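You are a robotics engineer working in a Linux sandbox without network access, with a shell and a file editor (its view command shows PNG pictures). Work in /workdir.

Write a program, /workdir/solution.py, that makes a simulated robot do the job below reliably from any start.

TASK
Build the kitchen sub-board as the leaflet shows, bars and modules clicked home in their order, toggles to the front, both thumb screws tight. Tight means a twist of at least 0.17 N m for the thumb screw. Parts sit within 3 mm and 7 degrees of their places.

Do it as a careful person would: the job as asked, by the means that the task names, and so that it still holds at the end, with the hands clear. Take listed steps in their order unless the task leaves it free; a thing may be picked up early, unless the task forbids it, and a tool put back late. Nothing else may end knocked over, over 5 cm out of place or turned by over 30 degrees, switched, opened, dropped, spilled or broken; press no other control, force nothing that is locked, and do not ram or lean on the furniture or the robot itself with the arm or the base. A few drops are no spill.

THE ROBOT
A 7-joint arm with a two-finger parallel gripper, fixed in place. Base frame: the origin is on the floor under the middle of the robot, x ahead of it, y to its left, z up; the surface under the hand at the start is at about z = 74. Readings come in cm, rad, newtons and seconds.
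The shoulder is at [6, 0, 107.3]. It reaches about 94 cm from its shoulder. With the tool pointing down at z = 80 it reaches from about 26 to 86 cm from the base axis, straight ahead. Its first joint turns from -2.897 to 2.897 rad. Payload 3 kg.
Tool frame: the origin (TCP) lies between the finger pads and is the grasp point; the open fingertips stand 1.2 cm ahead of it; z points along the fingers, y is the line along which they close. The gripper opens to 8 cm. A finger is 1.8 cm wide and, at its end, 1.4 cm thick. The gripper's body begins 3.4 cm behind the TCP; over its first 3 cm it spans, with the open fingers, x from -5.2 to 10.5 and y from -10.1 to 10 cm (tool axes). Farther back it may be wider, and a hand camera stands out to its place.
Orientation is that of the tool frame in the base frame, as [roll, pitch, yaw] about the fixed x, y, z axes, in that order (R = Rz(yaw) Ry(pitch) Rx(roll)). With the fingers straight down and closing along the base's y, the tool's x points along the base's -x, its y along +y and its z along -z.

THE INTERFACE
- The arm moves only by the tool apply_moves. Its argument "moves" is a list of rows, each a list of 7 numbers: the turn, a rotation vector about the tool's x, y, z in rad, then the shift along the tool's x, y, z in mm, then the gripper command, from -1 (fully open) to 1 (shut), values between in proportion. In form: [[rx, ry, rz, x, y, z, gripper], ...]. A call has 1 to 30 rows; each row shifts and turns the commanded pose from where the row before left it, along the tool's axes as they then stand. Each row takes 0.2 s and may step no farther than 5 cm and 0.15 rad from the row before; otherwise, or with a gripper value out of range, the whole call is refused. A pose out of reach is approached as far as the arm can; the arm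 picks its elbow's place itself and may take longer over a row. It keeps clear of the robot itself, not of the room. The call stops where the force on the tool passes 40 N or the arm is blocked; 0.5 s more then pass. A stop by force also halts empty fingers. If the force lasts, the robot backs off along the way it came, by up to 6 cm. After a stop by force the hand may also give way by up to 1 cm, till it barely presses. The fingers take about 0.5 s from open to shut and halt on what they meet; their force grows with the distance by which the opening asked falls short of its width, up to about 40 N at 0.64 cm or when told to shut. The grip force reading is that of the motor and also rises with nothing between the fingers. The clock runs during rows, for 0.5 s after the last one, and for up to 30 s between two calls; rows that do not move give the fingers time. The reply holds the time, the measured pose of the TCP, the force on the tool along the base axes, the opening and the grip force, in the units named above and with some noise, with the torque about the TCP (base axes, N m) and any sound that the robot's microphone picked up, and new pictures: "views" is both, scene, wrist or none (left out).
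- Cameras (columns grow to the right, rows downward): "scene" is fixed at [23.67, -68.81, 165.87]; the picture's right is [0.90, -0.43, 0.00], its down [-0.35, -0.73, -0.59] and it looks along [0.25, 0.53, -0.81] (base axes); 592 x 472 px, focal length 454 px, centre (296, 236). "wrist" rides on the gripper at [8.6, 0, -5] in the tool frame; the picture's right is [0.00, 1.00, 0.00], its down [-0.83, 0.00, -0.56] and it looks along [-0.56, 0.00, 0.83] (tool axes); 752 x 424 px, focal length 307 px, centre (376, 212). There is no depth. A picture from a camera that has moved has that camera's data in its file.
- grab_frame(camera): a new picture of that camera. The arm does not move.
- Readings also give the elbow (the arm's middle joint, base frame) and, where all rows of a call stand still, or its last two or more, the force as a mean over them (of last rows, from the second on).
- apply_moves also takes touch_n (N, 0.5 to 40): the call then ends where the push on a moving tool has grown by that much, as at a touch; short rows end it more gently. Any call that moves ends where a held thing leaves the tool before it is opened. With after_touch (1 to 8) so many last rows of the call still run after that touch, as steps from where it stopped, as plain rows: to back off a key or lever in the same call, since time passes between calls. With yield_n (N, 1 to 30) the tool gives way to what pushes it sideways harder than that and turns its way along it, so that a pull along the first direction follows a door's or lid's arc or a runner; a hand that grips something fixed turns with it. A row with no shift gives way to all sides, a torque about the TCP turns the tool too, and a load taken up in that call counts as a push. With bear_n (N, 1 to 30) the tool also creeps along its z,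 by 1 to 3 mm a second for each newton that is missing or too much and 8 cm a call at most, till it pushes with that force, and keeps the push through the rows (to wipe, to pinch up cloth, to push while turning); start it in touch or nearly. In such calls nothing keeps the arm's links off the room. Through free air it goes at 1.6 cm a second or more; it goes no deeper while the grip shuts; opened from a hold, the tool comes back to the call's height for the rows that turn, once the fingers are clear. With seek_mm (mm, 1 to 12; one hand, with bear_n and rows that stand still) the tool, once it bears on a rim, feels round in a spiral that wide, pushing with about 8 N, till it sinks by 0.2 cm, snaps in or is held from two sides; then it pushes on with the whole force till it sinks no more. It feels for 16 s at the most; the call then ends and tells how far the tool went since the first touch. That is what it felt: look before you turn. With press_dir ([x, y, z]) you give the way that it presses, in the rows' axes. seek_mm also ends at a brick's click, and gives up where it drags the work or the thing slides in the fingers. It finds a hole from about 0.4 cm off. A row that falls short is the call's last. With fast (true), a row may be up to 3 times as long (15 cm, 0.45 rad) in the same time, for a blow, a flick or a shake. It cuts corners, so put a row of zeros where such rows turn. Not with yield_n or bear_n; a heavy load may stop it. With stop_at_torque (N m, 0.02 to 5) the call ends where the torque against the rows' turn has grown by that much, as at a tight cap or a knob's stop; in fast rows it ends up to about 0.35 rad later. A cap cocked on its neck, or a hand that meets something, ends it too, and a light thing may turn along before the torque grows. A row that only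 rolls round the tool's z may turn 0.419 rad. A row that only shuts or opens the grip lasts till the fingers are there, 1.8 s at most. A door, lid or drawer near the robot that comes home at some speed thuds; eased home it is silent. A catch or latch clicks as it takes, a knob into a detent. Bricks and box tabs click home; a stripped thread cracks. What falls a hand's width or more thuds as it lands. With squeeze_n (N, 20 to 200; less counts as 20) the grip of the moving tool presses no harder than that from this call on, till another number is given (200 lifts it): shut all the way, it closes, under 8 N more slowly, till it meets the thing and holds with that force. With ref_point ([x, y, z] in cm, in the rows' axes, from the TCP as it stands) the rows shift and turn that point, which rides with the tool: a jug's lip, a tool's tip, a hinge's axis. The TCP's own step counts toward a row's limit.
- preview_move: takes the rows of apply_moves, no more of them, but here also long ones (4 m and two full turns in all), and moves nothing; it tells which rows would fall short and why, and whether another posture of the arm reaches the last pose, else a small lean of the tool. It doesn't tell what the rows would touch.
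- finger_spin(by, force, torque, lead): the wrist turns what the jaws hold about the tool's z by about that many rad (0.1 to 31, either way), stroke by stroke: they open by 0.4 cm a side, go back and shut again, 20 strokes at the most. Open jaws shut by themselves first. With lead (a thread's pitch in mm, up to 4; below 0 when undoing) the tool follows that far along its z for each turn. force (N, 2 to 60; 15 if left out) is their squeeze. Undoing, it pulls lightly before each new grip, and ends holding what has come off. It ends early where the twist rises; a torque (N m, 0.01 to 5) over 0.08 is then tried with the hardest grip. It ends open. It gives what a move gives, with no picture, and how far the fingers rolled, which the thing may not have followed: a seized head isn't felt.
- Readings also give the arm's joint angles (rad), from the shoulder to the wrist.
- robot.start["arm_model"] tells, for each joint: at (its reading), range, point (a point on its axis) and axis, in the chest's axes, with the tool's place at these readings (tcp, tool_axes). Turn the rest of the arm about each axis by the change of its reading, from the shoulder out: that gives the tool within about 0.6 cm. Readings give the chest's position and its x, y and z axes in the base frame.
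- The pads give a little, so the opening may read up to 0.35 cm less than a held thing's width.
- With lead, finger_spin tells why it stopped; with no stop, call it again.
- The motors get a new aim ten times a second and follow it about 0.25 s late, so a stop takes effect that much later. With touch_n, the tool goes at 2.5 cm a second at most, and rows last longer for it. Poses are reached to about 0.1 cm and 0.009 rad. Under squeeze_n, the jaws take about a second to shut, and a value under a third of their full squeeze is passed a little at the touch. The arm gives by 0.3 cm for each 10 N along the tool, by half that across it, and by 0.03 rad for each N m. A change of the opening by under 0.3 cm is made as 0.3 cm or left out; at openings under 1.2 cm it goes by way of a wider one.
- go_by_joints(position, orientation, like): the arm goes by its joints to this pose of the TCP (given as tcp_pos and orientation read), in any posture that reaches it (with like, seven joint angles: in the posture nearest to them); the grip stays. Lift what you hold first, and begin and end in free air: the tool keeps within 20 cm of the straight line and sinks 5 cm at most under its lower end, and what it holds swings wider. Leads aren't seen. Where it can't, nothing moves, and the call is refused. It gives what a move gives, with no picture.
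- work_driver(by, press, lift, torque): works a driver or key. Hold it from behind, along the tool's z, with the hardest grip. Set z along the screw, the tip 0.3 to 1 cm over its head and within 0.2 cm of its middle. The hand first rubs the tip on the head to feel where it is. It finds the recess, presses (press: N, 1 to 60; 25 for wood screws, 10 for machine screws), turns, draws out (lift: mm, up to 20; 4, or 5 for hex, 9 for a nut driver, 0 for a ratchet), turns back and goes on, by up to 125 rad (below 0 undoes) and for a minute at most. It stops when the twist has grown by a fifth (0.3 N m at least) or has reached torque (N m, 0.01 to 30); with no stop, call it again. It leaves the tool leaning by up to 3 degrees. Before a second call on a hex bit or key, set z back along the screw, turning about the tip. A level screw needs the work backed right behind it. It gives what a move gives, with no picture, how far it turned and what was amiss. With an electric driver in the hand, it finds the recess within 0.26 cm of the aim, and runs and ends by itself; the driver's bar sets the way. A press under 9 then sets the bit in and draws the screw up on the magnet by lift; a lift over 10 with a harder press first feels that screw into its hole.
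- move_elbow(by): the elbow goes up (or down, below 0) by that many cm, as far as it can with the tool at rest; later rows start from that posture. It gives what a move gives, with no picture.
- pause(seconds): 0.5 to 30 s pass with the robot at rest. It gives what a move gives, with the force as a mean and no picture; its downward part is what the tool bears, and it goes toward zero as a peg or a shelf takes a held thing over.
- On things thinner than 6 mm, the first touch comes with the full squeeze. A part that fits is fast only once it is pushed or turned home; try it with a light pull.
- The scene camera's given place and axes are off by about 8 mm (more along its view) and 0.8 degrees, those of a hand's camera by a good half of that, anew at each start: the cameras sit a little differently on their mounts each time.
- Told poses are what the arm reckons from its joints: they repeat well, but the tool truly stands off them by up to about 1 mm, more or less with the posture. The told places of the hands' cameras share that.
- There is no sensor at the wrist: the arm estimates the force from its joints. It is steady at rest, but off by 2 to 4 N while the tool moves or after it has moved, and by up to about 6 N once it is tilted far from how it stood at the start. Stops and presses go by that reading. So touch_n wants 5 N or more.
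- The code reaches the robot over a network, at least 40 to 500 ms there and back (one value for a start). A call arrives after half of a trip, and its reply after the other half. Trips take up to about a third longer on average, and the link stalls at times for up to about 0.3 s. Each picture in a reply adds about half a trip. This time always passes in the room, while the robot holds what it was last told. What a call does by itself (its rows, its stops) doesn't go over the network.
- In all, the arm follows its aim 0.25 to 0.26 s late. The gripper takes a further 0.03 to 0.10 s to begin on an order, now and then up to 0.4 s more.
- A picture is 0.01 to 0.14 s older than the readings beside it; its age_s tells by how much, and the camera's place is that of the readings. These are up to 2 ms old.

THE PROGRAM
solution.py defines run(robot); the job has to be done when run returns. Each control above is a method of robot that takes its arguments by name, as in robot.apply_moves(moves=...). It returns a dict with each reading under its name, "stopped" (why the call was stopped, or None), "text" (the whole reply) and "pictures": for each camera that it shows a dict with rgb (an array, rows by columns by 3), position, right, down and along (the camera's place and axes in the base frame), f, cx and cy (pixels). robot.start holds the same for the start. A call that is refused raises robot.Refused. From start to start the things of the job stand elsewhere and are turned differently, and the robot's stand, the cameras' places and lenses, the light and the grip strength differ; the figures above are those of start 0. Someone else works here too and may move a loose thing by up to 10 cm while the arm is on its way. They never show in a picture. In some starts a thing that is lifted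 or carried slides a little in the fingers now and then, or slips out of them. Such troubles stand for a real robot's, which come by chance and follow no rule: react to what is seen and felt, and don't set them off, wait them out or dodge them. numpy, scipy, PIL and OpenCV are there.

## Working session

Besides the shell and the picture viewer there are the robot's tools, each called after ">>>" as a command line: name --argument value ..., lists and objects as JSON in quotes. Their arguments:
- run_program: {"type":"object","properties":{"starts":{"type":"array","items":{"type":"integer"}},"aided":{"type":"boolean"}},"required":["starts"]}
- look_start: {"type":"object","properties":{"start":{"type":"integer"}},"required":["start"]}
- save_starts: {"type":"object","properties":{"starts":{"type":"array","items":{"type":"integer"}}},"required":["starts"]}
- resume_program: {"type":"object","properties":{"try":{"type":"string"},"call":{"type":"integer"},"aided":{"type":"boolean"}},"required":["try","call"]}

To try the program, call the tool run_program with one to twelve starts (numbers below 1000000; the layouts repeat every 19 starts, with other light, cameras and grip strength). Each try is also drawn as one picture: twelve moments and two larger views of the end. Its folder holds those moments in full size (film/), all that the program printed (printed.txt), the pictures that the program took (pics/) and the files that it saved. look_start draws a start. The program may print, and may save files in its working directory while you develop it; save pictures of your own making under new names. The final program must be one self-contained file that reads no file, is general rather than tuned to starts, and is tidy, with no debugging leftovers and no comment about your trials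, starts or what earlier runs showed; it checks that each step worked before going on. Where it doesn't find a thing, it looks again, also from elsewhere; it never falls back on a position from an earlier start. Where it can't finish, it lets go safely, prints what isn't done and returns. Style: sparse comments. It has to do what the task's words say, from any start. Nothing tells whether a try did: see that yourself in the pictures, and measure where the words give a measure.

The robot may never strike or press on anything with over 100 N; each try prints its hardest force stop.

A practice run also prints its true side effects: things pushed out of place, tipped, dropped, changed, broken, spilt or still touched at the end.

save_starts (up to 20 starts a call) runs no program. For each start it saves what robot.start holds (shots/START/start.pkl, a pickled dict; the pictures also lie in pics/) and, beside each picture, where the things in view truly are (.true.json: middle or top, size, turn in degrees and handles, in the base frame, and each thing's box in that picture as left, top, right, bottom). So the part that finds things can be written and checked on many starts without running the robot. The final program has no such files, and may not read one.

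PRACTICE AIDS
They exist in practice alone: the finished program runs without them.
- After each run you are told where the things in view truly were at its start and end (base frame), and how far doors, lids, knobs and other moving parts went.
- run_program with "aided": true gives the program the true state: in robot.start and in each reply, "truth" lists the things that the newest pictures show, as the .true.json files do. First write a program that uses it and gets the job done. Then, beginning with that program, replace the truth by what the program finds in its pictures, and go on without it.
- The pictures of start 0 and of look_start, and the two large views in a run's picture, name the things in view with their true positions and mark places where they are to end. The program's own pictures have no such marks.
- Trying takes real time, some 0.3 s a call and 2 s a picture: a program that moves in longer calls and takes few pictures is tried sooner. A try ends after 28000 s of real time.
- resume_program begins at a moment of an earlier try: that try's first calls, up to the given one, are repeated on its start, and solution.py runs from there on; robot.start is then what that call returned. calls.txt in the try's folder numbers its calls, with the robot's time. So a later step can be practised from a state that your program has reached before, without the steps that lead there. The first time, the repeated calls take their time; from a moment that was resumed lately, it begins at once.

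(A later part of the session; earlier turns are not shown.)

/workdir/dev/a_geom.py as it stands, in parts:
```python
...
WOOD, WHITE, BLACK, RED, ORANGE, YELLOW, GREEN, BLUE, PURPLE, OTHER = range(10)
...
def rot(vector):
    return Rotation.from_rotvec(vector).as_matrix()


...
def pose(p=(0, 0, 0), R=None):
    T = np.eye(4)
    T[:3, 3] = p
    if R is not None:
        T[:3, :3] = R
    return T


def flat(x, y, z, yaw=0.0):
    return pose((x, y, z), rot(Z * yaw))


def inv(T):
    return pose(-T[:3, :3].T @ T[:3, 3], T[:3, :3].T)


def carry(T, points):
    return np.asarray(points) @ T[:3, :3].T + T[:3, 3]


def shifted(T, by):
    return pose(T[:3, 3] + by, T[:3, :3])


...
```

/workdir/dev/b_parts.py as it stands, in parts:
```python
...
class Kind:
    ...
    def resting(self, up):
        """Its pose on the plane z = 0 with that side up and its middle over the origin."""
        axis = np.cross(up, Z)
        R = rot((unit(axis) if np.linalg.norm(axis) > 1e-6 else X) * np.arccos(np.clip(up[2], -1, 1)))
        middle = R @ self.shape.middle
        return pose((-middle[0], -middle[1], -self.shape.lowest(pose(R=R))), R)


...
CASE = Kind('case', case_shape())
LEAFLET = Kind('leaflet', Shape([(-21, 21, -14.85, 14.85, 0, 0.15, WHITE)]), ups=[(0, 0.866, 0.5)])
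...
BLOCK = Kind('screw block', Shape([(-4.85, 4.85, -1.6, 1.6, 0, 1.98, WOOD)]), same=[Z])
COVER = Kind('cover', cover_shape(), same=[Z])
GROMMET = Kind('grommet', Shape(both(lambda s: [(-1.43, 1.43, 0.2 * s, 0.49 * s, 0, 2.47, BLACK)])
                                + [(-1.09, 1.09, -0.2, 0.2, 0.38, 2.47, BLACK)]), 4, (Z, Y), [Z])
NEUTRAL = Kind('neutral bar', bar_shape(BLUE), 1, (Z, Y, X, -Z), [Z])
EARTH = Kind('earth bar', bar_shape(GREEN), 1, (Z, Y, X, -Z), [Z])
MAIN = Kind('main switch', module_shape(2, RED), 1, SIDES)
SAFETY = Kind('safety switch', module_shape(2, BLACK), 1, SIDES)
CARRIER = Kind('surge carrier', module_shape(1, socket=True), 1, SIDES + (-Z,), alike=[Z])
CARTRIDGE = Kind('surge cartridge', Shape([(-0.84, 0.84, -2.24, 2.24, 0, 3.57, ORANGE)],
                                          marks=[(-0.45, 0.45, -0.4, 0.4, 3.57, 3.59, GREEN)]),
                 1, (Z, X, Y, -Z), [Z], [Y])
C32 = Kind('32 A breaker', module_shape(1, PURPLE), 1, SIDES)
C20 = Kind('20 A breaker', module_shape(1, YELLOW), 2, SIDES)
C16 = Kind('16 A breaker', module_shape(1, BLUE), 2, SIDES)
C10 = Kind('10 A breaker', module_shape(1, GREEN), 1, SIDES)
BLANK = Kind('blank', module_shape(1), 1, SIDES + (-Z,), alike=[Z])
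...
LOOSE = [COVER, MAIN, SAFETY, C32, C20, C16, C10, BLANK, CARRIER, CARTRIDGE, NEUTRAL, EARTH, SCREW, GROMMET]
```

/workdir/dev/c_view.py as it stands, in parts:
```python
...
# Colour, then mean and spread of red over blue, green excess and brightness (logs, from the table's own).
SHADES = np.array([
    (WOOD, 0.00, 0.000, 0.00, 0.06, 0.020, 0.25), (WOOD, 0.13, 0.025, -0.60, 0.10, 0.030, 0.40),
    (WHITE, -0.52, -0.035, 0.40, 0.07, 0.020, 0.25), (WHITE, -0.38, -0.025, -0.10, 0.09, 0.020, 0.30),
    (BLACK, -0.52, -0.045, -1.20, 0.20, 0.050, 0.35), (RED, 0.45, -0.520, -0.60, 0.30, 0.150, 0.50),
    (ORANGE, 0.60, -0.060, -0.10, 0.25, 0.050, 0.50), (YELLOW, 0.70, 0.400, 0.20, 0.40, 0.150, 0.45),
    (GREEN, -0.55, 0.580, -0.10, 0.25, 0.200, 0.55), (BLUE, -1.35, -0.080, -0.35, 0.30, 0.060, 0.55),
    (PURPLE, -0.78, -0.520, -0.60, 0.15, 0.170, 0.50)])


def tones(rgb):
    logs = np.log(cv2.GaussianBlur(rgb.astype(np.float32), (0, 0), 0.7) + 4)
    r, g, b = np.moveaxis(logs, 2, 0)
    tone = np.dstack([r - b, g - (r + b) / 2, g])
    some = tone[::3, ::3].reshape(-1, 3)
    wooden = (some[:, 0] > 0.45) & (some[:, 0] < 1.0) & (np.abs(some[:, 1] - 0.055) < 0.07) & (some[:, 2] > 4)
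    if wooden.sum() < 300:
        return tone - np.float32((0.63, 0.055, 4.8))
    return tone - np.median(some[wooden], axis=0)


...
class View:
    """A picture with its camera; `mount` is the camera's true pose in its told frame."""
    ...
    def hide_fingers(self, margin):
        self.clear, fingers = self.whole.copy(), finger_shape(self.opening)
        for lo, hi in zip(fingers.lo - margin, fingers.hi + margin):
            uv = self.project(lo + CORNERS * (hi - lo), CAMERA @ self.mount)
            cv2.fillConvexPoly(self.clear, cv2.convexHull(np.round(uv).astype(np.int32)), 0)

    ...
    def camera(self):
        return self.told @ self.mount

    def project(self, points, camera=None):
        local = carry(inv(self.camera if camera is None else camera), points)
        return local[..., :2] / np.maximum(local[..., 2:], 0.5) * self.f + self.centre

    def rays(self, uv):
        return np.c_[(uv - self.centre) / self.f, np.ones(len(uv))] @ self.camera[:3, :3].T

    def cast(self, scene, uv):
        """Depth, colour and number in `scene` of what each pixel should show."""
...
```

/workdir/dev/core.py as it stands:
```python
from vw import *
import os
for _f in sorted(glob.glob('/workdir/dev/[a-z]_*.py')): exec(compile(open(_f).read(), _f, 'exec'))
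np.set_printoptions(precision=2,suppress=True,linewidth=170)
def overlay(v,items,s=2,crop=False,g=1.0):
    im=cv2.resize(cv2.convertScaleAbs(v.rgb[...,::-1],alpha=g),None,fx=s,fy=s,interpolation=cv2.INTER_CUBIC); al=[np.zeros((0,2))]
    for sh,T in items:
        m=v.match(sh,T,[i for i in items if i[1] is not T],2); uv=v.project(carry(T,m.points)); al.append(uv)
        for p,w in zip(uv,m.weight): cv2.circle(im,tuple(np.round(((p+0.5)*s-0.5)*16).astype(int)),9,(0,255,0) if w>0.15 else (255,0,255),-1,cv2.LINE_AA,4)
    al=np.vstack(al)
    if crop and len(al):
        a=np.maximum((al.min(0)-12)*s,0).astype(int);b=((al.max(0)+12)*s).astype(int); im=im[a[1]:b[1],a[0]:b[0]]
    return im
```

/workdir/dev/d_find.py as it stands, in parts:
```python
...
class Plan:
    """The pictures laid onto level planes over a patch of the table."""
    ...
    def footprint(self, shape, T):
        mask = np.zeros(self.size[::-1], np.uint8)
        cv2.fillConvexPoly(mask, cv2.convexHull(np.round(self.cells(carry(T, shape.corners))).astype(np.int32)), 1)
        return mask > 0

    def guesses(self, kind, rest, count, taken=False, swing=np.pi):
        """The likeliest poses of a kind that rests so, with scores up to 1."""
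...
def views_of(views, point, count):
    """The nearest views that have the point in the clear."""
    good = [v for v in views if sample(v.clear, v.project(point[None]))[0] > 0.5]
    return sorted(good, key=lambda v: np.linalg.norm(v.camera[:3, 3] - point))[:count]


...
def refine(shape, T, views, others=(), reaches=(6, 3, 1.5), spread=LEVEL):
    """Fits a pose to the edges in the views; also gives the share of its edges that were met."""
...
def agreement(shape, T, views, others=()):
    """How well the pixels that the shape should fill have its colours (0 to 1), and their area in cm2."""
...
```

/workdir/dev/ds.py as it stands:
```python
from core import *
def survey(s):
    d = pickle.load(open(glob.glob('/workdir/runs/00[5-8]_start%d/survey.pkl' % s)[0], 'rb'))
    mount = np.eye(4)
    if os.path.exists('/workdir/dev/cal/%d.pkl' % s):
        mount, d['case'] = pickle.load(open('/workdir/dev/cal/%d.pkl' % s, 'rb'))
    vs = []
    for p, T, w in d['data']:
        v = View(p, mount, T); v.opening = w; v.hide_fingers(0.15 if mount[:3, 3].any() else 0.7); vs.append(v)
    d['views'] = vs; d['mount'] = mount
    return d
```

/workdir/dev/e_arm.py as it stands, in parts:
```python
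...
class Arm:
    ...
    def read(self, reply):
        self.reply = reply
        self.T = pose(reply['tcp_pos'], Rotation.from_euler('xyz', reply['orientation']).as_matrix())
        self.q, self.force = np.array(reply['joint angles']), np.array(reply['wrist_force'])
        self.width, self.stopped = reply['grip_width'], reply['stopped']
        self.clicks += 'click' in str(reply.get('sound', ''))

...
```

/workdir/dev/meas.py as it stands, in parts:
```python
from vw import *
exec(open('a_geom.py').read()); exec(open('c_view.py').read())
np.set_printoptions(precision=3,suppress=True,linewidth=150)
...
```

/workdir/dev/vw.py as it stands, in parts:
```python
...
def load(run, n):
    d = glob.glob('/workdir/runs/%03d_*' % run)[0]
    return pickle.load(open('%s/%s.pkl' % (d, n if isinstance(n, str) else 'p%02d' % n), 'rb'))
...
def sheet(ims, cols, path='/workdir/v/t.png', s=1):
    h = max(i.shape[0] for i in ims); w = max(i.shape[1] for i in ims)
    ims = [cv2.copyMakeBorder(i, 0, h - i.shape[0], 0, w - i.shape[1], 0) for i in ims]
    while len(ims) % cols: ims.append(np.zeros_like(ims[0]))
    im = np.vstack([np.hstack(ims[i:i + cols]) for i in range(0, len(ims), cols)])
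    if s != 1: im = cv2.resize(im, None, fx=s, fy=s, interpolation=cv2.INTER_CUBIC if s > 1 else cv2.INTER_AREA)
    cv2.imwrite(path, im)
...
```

```bash
cd /workdir/dev; sed -i "/print('%.2f %.2f' % (_, found\[1\]), end='; ')/d" d_find.py
cat >> ds.py <<'E'
NAMES = {'cable grommet': GROMMET, 'board cover': COVER, 'ten amp breaker': C10, 'twenty amp breaker': C20, 'sixteen amp breaker': C16, 'thirty-two amp breaker': C32,
         'blank module': BLANK, 'main switch module': MAIN, 'safety switch module': SAFETY, 'surge arrester carrier': CARRIER, 'surge cartridge': CARTRIDGE, 'neutral bar': NEUTRAL, 'earth bar': EARTH}
E
cat > t6.py <<'E'
from ds import *
import time
for s in map(int, sys.argv[1:]):
    d = survey(s); vs = d['views']; T = d['case']; t = time.time()
    L = pickle.load(open('cal/L%d.pkl' % s, 'rb'))
    print(set(t['name'] for t in d['truth']) - set(NAMES))
    pl = Plan(vs, T @ pose((-5, 3, 0)), (68, 34), 0.2)
    fixed = [(CASE.shape, T), (LEAFLET.shape, L)]
    taken = pl.footprint(*fixed[0]) | pl.footprint(*fixed[1])
    for kind in LOOSE + [BLOCK]:
        t = time.time()
        g = [(sc, T, up, perch) for up in kind.ups for perch in kind.perches for sc, T in pl.guesses(kind, shifted(kind.resting(up), Z * perch), kind.count + 1, taken)]
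        g.sort(key=lambda a: -a[0]); t1 = time.time() - t; out = []
        for sc, P, up, perch in g[:kind.count + 3]:
            near = views_of(vs, carry(P, kind.shape.middle), 5)
            P, sup = refine(kind.shape, P, near, fixed, (4, 2.5, 1.5))
            ag, area = agreement(kind.shape, P, near, fixed)
            m = carry(P, kind.shape.middle)
            err = min([np.linalg.norm(m - t['centre']) for t in d['truth'] if NAMES.get(t['name']) is kind] + [99])
            out.append('%s%s %.2f %.2f %.2f e%.1f' % ('-' if up.sum() < 0 else '', 'xyz'[np.abs(up).argmax()], sc, sup, ag, err))
        print('%-9s' % kind.name[:9], ' | '.join(out), '%.1f %.1fs' % (t1, time.time() - t))
E
python t6.py 9 8
```

```text
set()
cover     z 0.72 0.39 0.72 e5.9 | z 0.65 0.04 0.44 e53.5 0.2 0.4s
main swit z 0.80 0.71 0.90 e0.1 | -x 0.66 0.15 0.43 e8.6 | x 0.65 0.15 0.56 e1.9 | -x 0.61 0.10 0.52 e2.3 0.8 1.0s
safety sw z 0.73 0.73 0.72 e0.0 | x 0.67 0.08 0.37 e3.6 | -x 0.67 0.13 0.46 e2.6 | -x 0.64 0.05 0.53 e19.1 0.2 0.4s
32 A brea z 0.77 0.77 0.89 e0.0 | y 0.57 0.15 0.64 e3.6 0.3 0.4s
20 A brea x 0.71 0.19 0.77 e57.7 | x 0.69 0.11 0.59 e51.9 | z 0.67 0.76 0.92 e0.0 | x 0.65 0.07 0.36 e32.6 | z 0.65 0.67 0.86 e0.0 0.5 0.8s
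16 A brea z 0.83 0.71 0.91 e0.1 | z 0.68 0.69 0.89 e0.1 | -x 0.62 0.20 0.66 e3.9 | x 0.60 0.11 0.47 e4.8 | y 0.59 0.16 0.51 e2.2 0.3 0.5s
10 A brea z 0.68 0.76 0.92 e0.1 | x 0.67 0.08 0.45 e37.4 | -x 0.65 0.06 0.39 e37.8 | -x 0.53 0.08 0.29 e43.9 0.3 0.5s
blank     -x 0.88 0.45 0.61 e35.2 | x 0.88 0.47 0.68 e35.2 | x 0.84 0.24 0.79 e83.7 | -x 0.84 0.15 0.82 e83.2 1.0 1.2s
surge car x 0.95 0.74 0.91 e0.1 | -x 0.90 0.36 0.79 e0.8 | -x 0.90 0.77 0.95 e0.1 | x 0.86 0.37 0.85 e0.8 0.8 1.0s
surge car x 0.48 0.11 0.16 e2.2 | -z 0.46 0.09 0.15 e3.3 | -z 0.46 0.11 0.18 e1.7 | y 0.45 0.13 0.16 e3.3 0.2 0.3s
neutral b -z 0.57 0.15 0.20 e99.0 | x 0.57 0.10 0.22 e99.0 | -z 0.53 0.08 0.14 e99.0 | x 0.35 0.02 0.05 e99.0 0.4 0.6s
earth bar -z 0.88 0.19 0.70 e99.0 | y 0.86 0.84 0.89 e99.0 | -z 0.80 0.16 0.64 e99.0 | y 0.74 0.60 0.68 e99.0 0.2 0.4s
thumb scr -z 0.83 0.28 0.57 e99.0 | -z 0.81 0.28 0.58 e99.0 | z 0.81 0.41 0.53 e99.0 | -z 0.81 0.28 0.53 e99.0 | -z 0.80 0.28 0.57 e99.0 0.5 0.6s
grommet   z 0.85 0.51 0.76 e0.1 | z 0.81 0.62 0.73 e0.1 | z 0.80 0.68 0.68 e0.1 | z 0.78 0.17 0.45 e40.3 | y 0.76 0.36 0.51 e1.0 | z 0.76 0.14 0.36 e34.7 | y 0.75 0.19 0.49 e0.8 0.0 0.2s
screw blo z 1.02 0.01 1.00 e99.0 | z 1.02 0.01 1.00 e99.0 0.4 0.4s
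set()
cover     z 0.61 0.12 0.45 e5.9 | z 0.59 0.04 0.34 e59.5 0.2 0.4s
main swit x 0.86 0.66 0.93 e0.1 | -x 0.83 0.22 0.80 e0.6 | x 0.68 0.11 0.58 e1.7 | y 0.68 0.14 0.73 e2.5 0.7 1.0s
safety sw -x 0.75 0.04 0.44 e33.5 | z 0.74 0.71 0.75 e0.1 | x 0.72 0.05 0.39 e31.6 | -x 0.70 0.14 0.49 e2.3 0.3 0.5s
32 A brea z 0.77 0.70 0.89 e0.2 | y 0.53 0.17 0.43 e3.8 | x 0.51 0.11 0.24 e4.2 | -x 0.49 0.12 0.27 e3.6 0.5 0.6s
20 A brea z 0.70 0.73 0.94 e0.1 | z 0.69 0.58 0.89 e0.0 | x 0.69 0.21 0.72 e62.0 | x 0.67 0.16 0.68 e62.1 | y 0.66 0.03 0.52 e15.2 0.3 0.5s
16 A brea z 0.83 0.70 0.91 e0.1 | z 0.74 0.71 0.88 e0.1 | x 0.66 0.10 0.33 e3.5 | y 0.60 0.04 0.40 e66.9 | y 0.59 0.04 0.36 e63.0 0.3 0.6s
10 A brea z 0.77 0.65 0.88 e0.1 | -x 0.60 0.05 0.36 e37.2 | x 0.60 0.06 0.28 e37.6 | y 0.57 0.12 0.34 e1.9 0.5 0.7s
blank     -x 0.88 0.15 0.85 e90.0 | -x 0.87 0.41 0.61 e23.7 | x 0.87 0.43 0.70 e23.7 | x 0.86 0.19 0.87 e89.9 1.0 1.1s
surge car x 0.97 0.70 0.91 e0.2 | -x 0.91 0.47 0.77 e0.2 | -x 0.86 0.72 0.98 e0.2 | x 0.84 0.23 0.84 e0.9 0.9 1.1s
surge car -z 0.57 0.14 0.35 e0.9 | x 0.56 0.15 0.22 e0.6 | -z 0.52 0.06 0.26 e1.8 | y 0.52 0.07 0.19 e2.2 0.2 0.4s
neutral b -z 0.90 0.24 0.67 e99.0 | -z 0.82 0.37 0.73 e99.0 | y 0.77 0.63 0.76 e99.0 | y 0.70 0.34 0.50 e99.0 0.6 0.8s
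earth bar -z 0.60 0.13 0.23 e99.0 | -z 0.52 0.17 0.23 e99.0 | z 0.46 0.41 0.50 e99.0 | y 0.45 0.15 0.23 e99.0 0.3 0.5s
thumb scr -z 0.84 0.23 0.64 e99.0 | -z 0.83 0.32 0.48 e99.0 | -z 0.83 0.29 0.50 e99.0 | -z 0.82 0.23 0.64 e99.0 | -z 0.81 0.30 0.53 e99.0 0.6 0.8s
grommet   z 0.84 0.70 0.82 e0.1 | y 0.79 0.23 0.49 e0.9 | y 0.79 0.22 0.41 e0.8 | y 0.78 0.32 0.57 e1.0 | z 0.77 0.12 0.50 e46.9 | z 0.76 0.56 0.69 e0.1 | z 0.75 0.69 0.67 e0.2 0.1 0.3s
screw blo z 1.02 0.00 1.00 e99.0 | z 1.02 0.01 0.99 e99.0 0.4 0.5s
```

```bash
cd /workdir/dev; cat > t7.py <<'E'
from ds import *
for s in map(int, sys.argv[1:]):
    d = survey(s); vs = d['views']; T = d['case']
    fixed = [(CASE.shape, T), (LEAFLET.shape, pickle.load(open('cal/L%d.pkl' % s, 'rb')))]
    out = []; seen = []
    for t in d['truth']:
        kind = NAMES[t['name']]; c = np.array(t['centre'])
        if any(k is kind and np.linalg.norm(c - p) < 1 for k, p in seen): continue
        seen.append((kind, c)); near = views_of(vs, c, 5); best = []
        for up in ([Z] if t['tilt'] < 10 else [u for u in kind.ups if abs(u[2]) < 0.5]):
            rest = kind.resting(up)
            if abs(carry(rest, kind.shape.middle)[2] + 74 - c[2]) > 0.25: continue
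            for k in range(4):
                P = flat(c[0], c[1], 74, np.radians(t['yaw'] + 90 * k)) @ rest
                P, sup = refine(kind.shape, P, near, fixed, (3, 2, 1.5))
                best.append((sup, P, up, k))
        sup, P, up, k = max(best, key=lambda b: b[0])
        out.append((kind.name, P))
        if sup < 0.6 or k: print(s, kind.name, '%.2f' % sup, up, k, t['tilt'], carry(P, kind.shape.middle) - c)
    pickle.dump(out, open('cal/G%d.pkl' % s, 'wb'))
E
(python t7.py 0 1 2 3 4 5 6 7 8 > /tmp/a.txt & python t7.py 9 10 11 12 13 14 15 16 17 18 > /tmp/b.txt; wait); cat /tmp/a.txt /tmp/b.txt | grep -v "grommet 0.[5-9]" | grep -v "cover 0.[6-9]" | head -70
```

```text
0 surge carrier 0.80 [1. 0. 0.] 2 90 [ 0.02  0.02 -0.03]
0 surge cartridge 0.79 [1. 0. 0.] 2 90 [-0.04  0.05 -0.06]
1 blank 0.87 [0. 0. 1.] 2 0 [ 0.04 -0.02 -0.  ]
1 safety switch 0.77 [1. 0. 0.] 2 90 [ 0.02  0.01 -0.03]
1 surge carrier 0.78 [1. 0. 0.] 2 90 [-0.01  0.01 -0.03]
2 20 A breaker 0.56 [0. 0. 1.] 0 0 [ 0.04 -0.08 -0.02]
2 16 A breaker 0.59 [0. 0. 1.] 0 0 [ 0.09  0.01 -0.02]
2 blank 0.80 [0. 0. 1.] 2 0 [ 0.12 -0.05 -0.01]
2 surge carrier 0.77 [1. 0. 0.] 2 90 [ 0.12  0.02 -0.03]
2 surge cartridge 0.61 [1. 0. 0.] 2 90 [ 0.08  0.04 -0.06]
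2 neutral bar 0.46 [0. 0. 1.] 2 0 [-0.03 -0.08 -0.02]
3 grommet 0.49 [0. 0. 1.] 2 0 [-0.24 -0.01  0.03]
3 10 A breaker 0.59 [0. 0. 1.] 0 0 [-0.08 -0.12 -0.02]
3 16 A breaker 0.53 [0. 0. 1.] 0 0 [-0.12 -0.13 -0.02]
3 20 A breaker 0.55 [0. 0. 1.] 0 0 [-0.13 -0.08 -0.02]
3 main switch 0.55 [0. 0. 1.] 0 0 [-0.12 -0.11 -0.02]
3 safety switch 0.70 [1. 0. 0.] 2 90 [-0.13 -0.16 -0.03]
3 surge carrier 0.64 [1. 0. 0.] 2 90 [-0.1  -0.13 -0.03]
3 surge cartridge 0.57 [1. 0. 0.] 0 90 [-0.09 -0.13 -0.06]
4 blank 0.78 [0. 0. 1.] 2 0 [ 0.    0.02 -0.  ]
4 surge carrier 0.73 [1. 0. 0.] 2 90 [-0.02 -0.02 -0.03]
4 surge cartridge 0.76 [1. 0. 0.] 2 90 [-0.05 -0.01 -0.06]
5 blank 0.72 [1. 0. 0.] 2 90 [-0.02 -0.04 -0.03]
5 surge carrier 0.76 [1. 0. 0.] 2 90 [-0.14 -0.02 -0.03]
6 blank 0.77 [0. 0. 1.] 2 0 [-0.03  0.03 -0.01]
6 surge cartridge 0.74 [1. 0. 0.] 2 90 [-0.01  0.01 -0.06]
7 blank 0.78 [1. 0. 0.] 2 90 [-0.1   0.02 -0.03]
7 surge cartridge 0.60 [1. 0. 0.] 2 90 [-0.07 -0.09 -0.06]
8 20 A breaker 0.57 [0. 0. 1.] 0 0 [ 0.    0.03 -0.02]
8 blank 0.76 [0. 0. 1.] 2 0 [ 0.05  0.09 -0.01]
8 main switch 0.66 [1. 0. 0.] 2 90 [ 0.05  0.04 -0.03]
8 surge cartridge 0.55 [1. 0. 0.] 0 90 [ 0.03  0.09 -0.06]
9 blank 0.82 [0. 0. 1.] 2 0 [ 0.03  0.   -0.01]
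10 surge carrier 0.77 [1. 0. 0.] 2 90 [ 0.06 -0.11 -0.03]
10 surge cartridge 0.74 [1. 0. 0.] 2 90 [ 0.11 -0.11 -0.06]
11 blank 0.85 [0. 0. 1.] 2 0 [-0.04 -0.03 -0.01]
12 grommet 0.48 [0. 0. 1.] 0 0 [ 0.07 -0.13  0.04]
12 20 A breaker 0.58 [0. 0. 1.] 0 0 [ 0.08  0.05 -0.01]
12 blank 0.76 [0. 0. 1.] 2 0 [ 0.11  0.05 -0.  ]
12 safety switch 0.60 [0. 0. 1.] 0 0 [ 0.14  0.07 -0.01]
12 surge carrier 0.71 [1. 0. 0.] 2 90 [ 0.12  0.13 -0.03]
13 blank 0.82 [1. 0. 0.] 2 90 [ 0.    0.08 -0.03]
13 surge carrier 0.77 [1. 0. 0.] 2 90 [-0.11  0.02 -0.03]
13 surge cartridge 0.67 [1. 0. 0.] 2 90 [-0.02  0.06 -0.06]
14 blank 0.85 [1. 0. 0.] 2 90 [ 0.06  0.07 -0.03]
14 main switch 0.55 [1. 0. 0.] 2 90 [-0.01 -0.   -0.03]
14 surge carrier 0.87 [1. 0. 0.] 2 90 [-0.03  0.11 -0.03]
15 blank 0.84 [1. 0. 0.] 2 90 [ 0.01  0.01 -0.03]
16 blank 0.83 [0. 0. 1.] 2 0 [ 0.    0.05 -0.  ]
16 safety switch 0.84 [1. 0. 0.] 2 90 [ 0.04  0.01 -0.03]
16 surge carrier 0.79 [1. 0. 0.] 2 90 [ 0.04  0.03 -0.03]
17 blank 0.70 [0. 0. 1.] 2 0 [ 0.03  0.02 -0.01]
17 surge carrier 0.77 [1. 0. 0.] 2 90 [-0.03 -0.02 -0.03]
18 grommet 0.47 [0. 0. 1.] 0 0 [-0.1  -0.07  0.03]
18 10 A breaker 0.59 [0. 0. 1.] 0 0 [ 0.12 -0.04 -0.01]
18 20 A breaker 0.57 [0. 0. 1.] 0 0 [ 0.14 -0.04 -0.02]
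18 16 A breaker 0.55 [0. 0. 1.] 0 0 [ 0.07 -0.06 -0.01]
18 surge carrier 0.68 [1. 0. 0.] 2 90 [ 0.09 -0.06 -0.03]
18 surge cartridge 0.59 [1. 0. 0.] 0 90 [ 0.14  0.   -0.06]
```

```bash
cd /workdir/dev; cat > t8.py <<'E'
from ds import *
KIND = {k.name: k for k in LOOSE}
rows = []
for s in range(19):
    d = survey(s); vs = d['views']
    G = pickle.load(open('cal/G%d.pkl' % s, 'rb'))
    scene = [(KIND[n].shape, P) for n, P in G] + [(CASE.shape, d['case']), (LEAFLET.shape, pickle.load(open('cal/L%d.pkl' % s, 'rb')))]
    for v in vs[::2]:
        tone = tones(v.rgb)
        uv = np.stack(np.meshgrid(np.arange(752), np.arange(424)), 2).reshape(-1, 2)
        depth, colour, owner = v.cast(scene, uv)
        P = (v.camera[:3, 3] + v.rays(uv) * np.minimum(depth, 500)[:, None]).reshape(424, 752, 3)
        key = (colour + 20 * owner).reshape(424, 752)
        inner = (ndimage.minimum_filter(key, 3) == ndimage.maximum_filter(key, 3)) & (v.clear > 0) & (depth.reshape(424, 752) < 48)
        top = (ndimage.maximum_filter(P[..., 2], 3) - ndimage.minimum_filter(P[..., 2], 3)) < 0.01
        C = carry(inv(d['case']), P)
        inner &= (owner.reshape(424, 752) >= 0) | ((np.abs(C[..., 0] + 5) < 50) & (np.abs(C[..., 1]) < 20) & (np.random.rand(424, 752) < 0.05))
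        names = [LOOSE.index(KIND[n]) for n, _ in G] + [14, 15, 16]
        k = np.array(names)[owner].reshape(424, 752)
        inner &= ~np.isin(k, (0, 14, 15)) | (np.random.rand(424, 752) < 0.1)
        rows.append(np.c_[np.full(inner.sum(), s), k[inner], colour.reshape(424, 752)[inner], top[inner], tone[inner]].astype(np.float32))
R = np.vstack(rows); np.save('cal/tones.npy', R)
names = [k.name for k in LOOSE] + ['case', 'leaflet', 'table']; cn = 'WOOD WHITE BLACK RED ORANGE YELLOW GREEN BLUE PURPLE OTHER'.split()
for c in range(10):
  for k in range(17):
    for top in (1, 0):
        m = (R[:, 1] == k) & (R[:, 2] == c) & (R[:, 3] == top)
        if m.sum() > 300 and not (c == 1 and k in (2, 3, 4, 6)):
            q = np.percentile(R[m, 4:], (16, 50, 84), axis=0)
            print('%-7s %-16s %s %7d' % (cn[c], names[k], 'top ' if top else 'side', m.sum()), np.round(q[1], 2), np.round(q[1] - q[0], 2), np.round(q[2] - q[1], 2))
E
python t8.py
```

```text
WOOD    table            top   801946 [ 0.   -0.   -0.04] [0.04 0.01 0.22] [0.04 0.01 0.13]
WHITE   cover            top   149906 [-0.54 -0.04  0.67] [0.05 0.01 0.1 ] [0.02 0.   0.08]
WHITE   cover            side   45497 [-0.33 -0.04 -0.04] [0.18 0.01 0.21] [0.07 0.01 0.45]
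WHITE   main switch      top   155743 [-0.53 -0.04  0.56] [0.02 0.01 0.22] [0.02 0.01 0.14]
WHITE   main switch      side  279356 [-0.43 -0.04  0.14] [0.05 0.01 0.29] [0.06 0.01 0.17]
WHITE   16 A breaker     top    70680 [-0.54 -0.04  0.5 ] [0.03 0.01 0.18] [0.02 0.01 0.12]
WHITE   16 A breaker     side  327964 [-0.44 -0.04  0.15] [0.05 0.01 0.28] [0.06 0.01 0.19]
WHITE   blank            top   126672 [-0.54 -0.04  0.63] [0.03 0.01 0.09] [0.02 0.   0.07]
WHITE   blank            side  113560 [-0.43 -0.04  0.15] [0.06 0.01 0.26] [0.05 0.01 0.23]
WHITE   surge carrier    top   100550 [-0.53 -0.04  0.55] [0.02 0.01 0.11] [0.02 0.01 0.08]
WHITE   surge carrier    side   33839 [-0.44 -0.04  0.04] [0.07 0.01 0.31] [0.08 0.01 0.39]
WHITE   case             top   418276 [-0.54 -0.04  0.32] [0.03 0.01 0.24] [0.02 0.01 0.19]
WHITE   case             side  152617 [-0.51 -0.03 -0.11] [0.03 0.01 0.32] [0.04 0.01 0.36]
WHITE   leaflet          side  406591 [-0.45 -0.04  0.24] [0.03 0.01 0.35] [0.06 0.01 0.19]
BLACK   safety switch    top    33815 [-0.57 -0.05 -0.72] [0.03 0.01 0.27] [0.04 0.01 0.35]
BLACK   safety switch    side   14055 [-0.55 -0.05 -0.93] [0.04 0.01 0.31] [0.08 0.01 0.3 ]
BLACK   grommet          top    33434 [-0.57 -0.06 -0.77] [0.03 0.01 0.16] [0.09 0.01 0.13]
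BLACK   grommet          side   74483 [-0.35 -0.06 -1.48] [0.17 0.02 0.33] [0.26 0.03 0.46]
RED     main switch      top    47359 [ 0.64 -0.64 -0.81] [0.34 0.05 0.15] [0.06 0.17 0.28]
RED     main switch      side   19935 [ 0.67 -0.62 -1.08] [0.27 0.09 0.36] [0.23 0.12 0.38]
ORANGE  20 A breaker     side     922 [ 0.8 -0.  -0.9] [0.42 0.07 0.17] [0.36 0.1  0.14]
ORANGE  16 A breaker     side     600 [ 0.68 -0.02 -0.81] [0.43 0.05 0.15] [0.47 0.13 0.15]
ORANGE  10 A breaker     side     577 [ 0.73 -0.01 -0.93] [0.36 0.06 0.21] [0.42 0.11 0.19]
ORANGE  surge cartridge  top    75752 [ 0.99  0.09 -0.1 ] [0.44 0.14 0.16] [0.23 0.11 0.13]
ORANGE  surge cartridge  side   28544 [ 1.26  0.17 -0.64] [0.46 0.13 0.32] [0.3  0.1  0.32]
ORANGE  case             top    17287 [ 0.58 -0.04 -0.14] [0.24 0.03 0.46] [0.13 0.03 0.41]
ORANGE  case             side   11401 [ 0.64 -0.06 -0.55] [0.3  0.05 0.55] [0.56 0.05 0.51]
YELLOW  20 A breaker     top    57538 [1.13 0.6  0.38] [0.72 0.33 0.18] [0.37 0.18 0.09]
YELLOW  20 A breaker     side   31828 [1.24 0.63 0.11] [0.64 0.28 0.24] [0.52 0.22 0.25]
YELLOW  neutral bar      top     1828 [-0.41 -0.04 -0.02] [0.13 0.02 0.16] [0.25 0.05 0.18]
YELLOW  neutral bar      side     747 [-0.09  0.01 -0.16] [0.24 0.06 0.41] [0.45 0.14 0.27]
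GREEN   10 A breaker     top    18751 [-0.78  0.65  0.12] [0.06 0.27 0.18] [0.12 0.06 0.11]
GREEN   10 A breaker     side   13858 [-0.73  0.65 -0.19] [0.06 0.18 0.28] [0.08 0.09 0.3 ]
GREEN   case             top     2307 [-0.65  0.35  0.12] [0.05 0.08 0.07] [0.04 0.14 0.07]
BLUE    16 A breaker     top    24692 [-1.45 -0.1  -0.2 ] [0.23 0.02 0.12] [0.25 0.05 0.21]
BLUE    16 A breaker     side   17277 [-1.53 -0.09 -0.41] [0.16 0.03 0.3 ] [0.25 0.03 0.25]
BLUE    neutral bar      top      306 [-1.29 -0.12 -0.43] [0.19 0.03 0.23] [0.19 0.02 0.16]
BLUE    neutral bar      side    2853 [-1.25 -0.13 -0.6 ] [0.14 0.03 0.34] [0.16 0.02 0.19]
BLUE    case             top     1887 [-1.26 -0.12 -0.29] [0.13 0.01 0.09] [0.14 0.02 0.16]
PURPLE  32 A breaker     top    12108 [-0.8  -0.51 -0.41] [0.04 0.12 0.18] [0.07 0.15 0.28]
PURPLE  32 A breaker     side   10203 [-0.8  -0.56 -0.69] [0.04 0.09 0.35] [0.06 0.15 0.36]
OTHER   case             top    64447 [-0.16 -0.   -0.51] [0.05 0.01 0.4 ] [0.08 0.02 0.23]
OTHER   case             side    7273 [ 0.19  0.04 -1.14] [0.24 0.04 0.33] [0.19 0.04 0.52]
```

```bash
cd /workdir/dev; python - <<'E'
s = open('c_view.py').read()
a = s.index('SHADES = np.array(['); b = s.index('def tones')
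s = s[:a] + '''SHADES = np.array([
    (WOOD, 0.00, 0.000, 0.00, 0.06, 0.020, 0.25), (WOOD, 0.10, 0.020, -0.60, 0.10, 0.030, 0.40),
    (WHITE, -0.53, -0.040, 0.50, 0.06, 0.020, 0.25), (WHITE, -0.42, -0.035, 0.05, 0.09, 0.020, 0.28),
    (BLACK, -0.56, -0.055, -0.85, 0.07, 0.025, 0.25), (BLACK, -0.35, -0.060, -1.50, 0.22, 0.040, 0.38),
    (RED, 0.55, -0.600, -0.85, 0.28, 0.130, 0.35), (ORANGE, 0.58, -0.050, -0.35, 0.22, 0.045, 0.45),
    (ORANGE, 1.15, 0.130, -0.35, 0.30, 0.100, 0.40), (YELLOW, 0.45, 0.280, 0.25, 0.25, 0.100, 0.35),
    (YELLOW, 1.25, 0.650, 0.20, 0.35, 0.150, 0.35), (GREEN, -0.72, 0.580, -0.10, 0.15, 0.180, 0.40),
    (BLUE, -1.40, -0.105, -0.40, 0.25, 0.045, 0.40), (PURPLE, -0.80, -0.520, -0.55, 0.10, 0.140, 0.40)])


''' + s[b:]
open('c_view.py', 'w').write(s)
E
python - <<'E'
from ds import *
R = np.load('cal/tones.npy'); R = R[np.random.rand(len(R)) < 0.2]
tone = R[:, 4:]; odds = np.zeros((10, len(R)))
for sh in SHADES: odds[int(sh[0])] += (1 + (((tone - sh[1:4]) / sh[4:]) ** 2).sum(1) / 6) ** -4.5 / sh[4:].prod()
odds /= odds.sum(0)
for c in range(9): print(c, odds[:9, R[:, 2] == c].mean(1))
for c in range(9): print(c, np.array([odds[c, (R[:, 2] == c) & (R[:, 0] == s)].mean() for s in range(19)]))
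# close-ups of run 3
h = np.load('h3b.npy'); mount = pose(h[:3], rot(h[3:6])); vs = []
for n in range(1, 42):
    p = load(3, n); v = View(p['pic'], mount); v.opening = 8; v.hide_fingers(0.15); vs.append(v)
case = pickle.load(open('cal/0.pkl', 'rb'))[1]
pl = Plan(vs, case @ pose((-5, 3, 0)), (68, 34), 0.2); ims = []
pts = [carry(pl.guesses(k, k.resting(Y), 1, pl.footprint(CASE.shape, case))[0][1], k.shape.middle) for k in (NEUTRAL, EARTH)] + [np.array((75.2, 8.2, 74.9))]
for p in pts:
    for v in views_of(vs, p, 3):
        u = v.project(p); r = int(5 * 307 / np.linalg.norm(v.camera[:3, 3] - p))
        ims.append(cv2.resize(cv2.getRectSubPix(np.ascontiguousarray(v.rgb[..., ::-1]), (2 * r, 2 * r), tuple(u)), (400, 400), interpolation=cv2.INTER_CUBIC))
sheet(ims, 3)
E
```

```text
0 [0.96 0.01 0.01 0.   0.   0.01 0.01 0.01 0.  ]
1 [0.01 0.97 0.02 0.   0.   0.   0.   0.   0.  ]
2 [0.04 0.05 0.9  0.   0.01 0.   0.   0.   0.  ]
3 [0.   0.   0.   0.99 0.   0.   0.   0.   0.  ]
4 [0.02 0.   0.   0.   0.93 0.04 0.   0.   0.  ]
5 [0.01 0.02 0.   0.   0.01 0.96 0.   0.   0.  ]
6 [0.   0.   0.   0.   0.   0.   0.99 0.   0.  ]
7 [0.   0.   0.   0.   0.   0.   0.   0.99 0.  ]
8 [0.   0.   0.   0.   0.   0.   0.   0.   0.99]
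0 [0.97 0.97 0.97 0.97 0.97 0.97 0.95 0.96 0.96 0.94 0.96 0.97 0.95 0.96 0.97 0.96 0.97 0.97 0.96]
1 [0.96 0.97 0.96 0.98 0.96 0.97 0.97 0.97 0.97 0.97 0.98 0.97 0.97 0.97 0.97 0.97 0.97 0.97 0.97]
2 [0.92 0.93 0.88 0.89 0.9  0.89 0.87 0.91 0.9  0.89 0.9  0.91 0.88 0.93 0.9  0.93 0.88 0.9  0.87]
3 [1.   0.99 0.99 0.97 1.   1.   0.99 0.99 1.   1.   0.98 1.   0.99 1.   0.93 1.   0.99 1.   0.97]
4 [0.93 0.97 0.95 0.95 0.96 0.94 0.92 0.76 0.97 0.9  0.94 0.95 0.93 0.9  0.96 0.96 0.97 0.94 0.94]
5 [0.99 0.99 0.71 0.96 0.99 0.98 0.99 0.99 0.99 0.99 0.99 0.99 0.96 0.99 0.99 0.99 0.98 0.99 0.97]
6 [1.   1.   0.99 0.99 1.   0.99 1.   1.   0.99 1.   1.   1.   0.99 1.   0.99 0.99 1.   1.   0.99]
7 [1.   1.   0.96 0.98 1.   0.99 1.   0.99 0.99 1.   0.99 1.   0.99 0.99 1.   1.   0.99 1.   0.99]
8 [1.   1.   1.   0.96 0.99 0.99 0.99 1.   1.   1.   0.99 1.   0.99 0.99 0.99 1.   0.97 1.   0.97]
```

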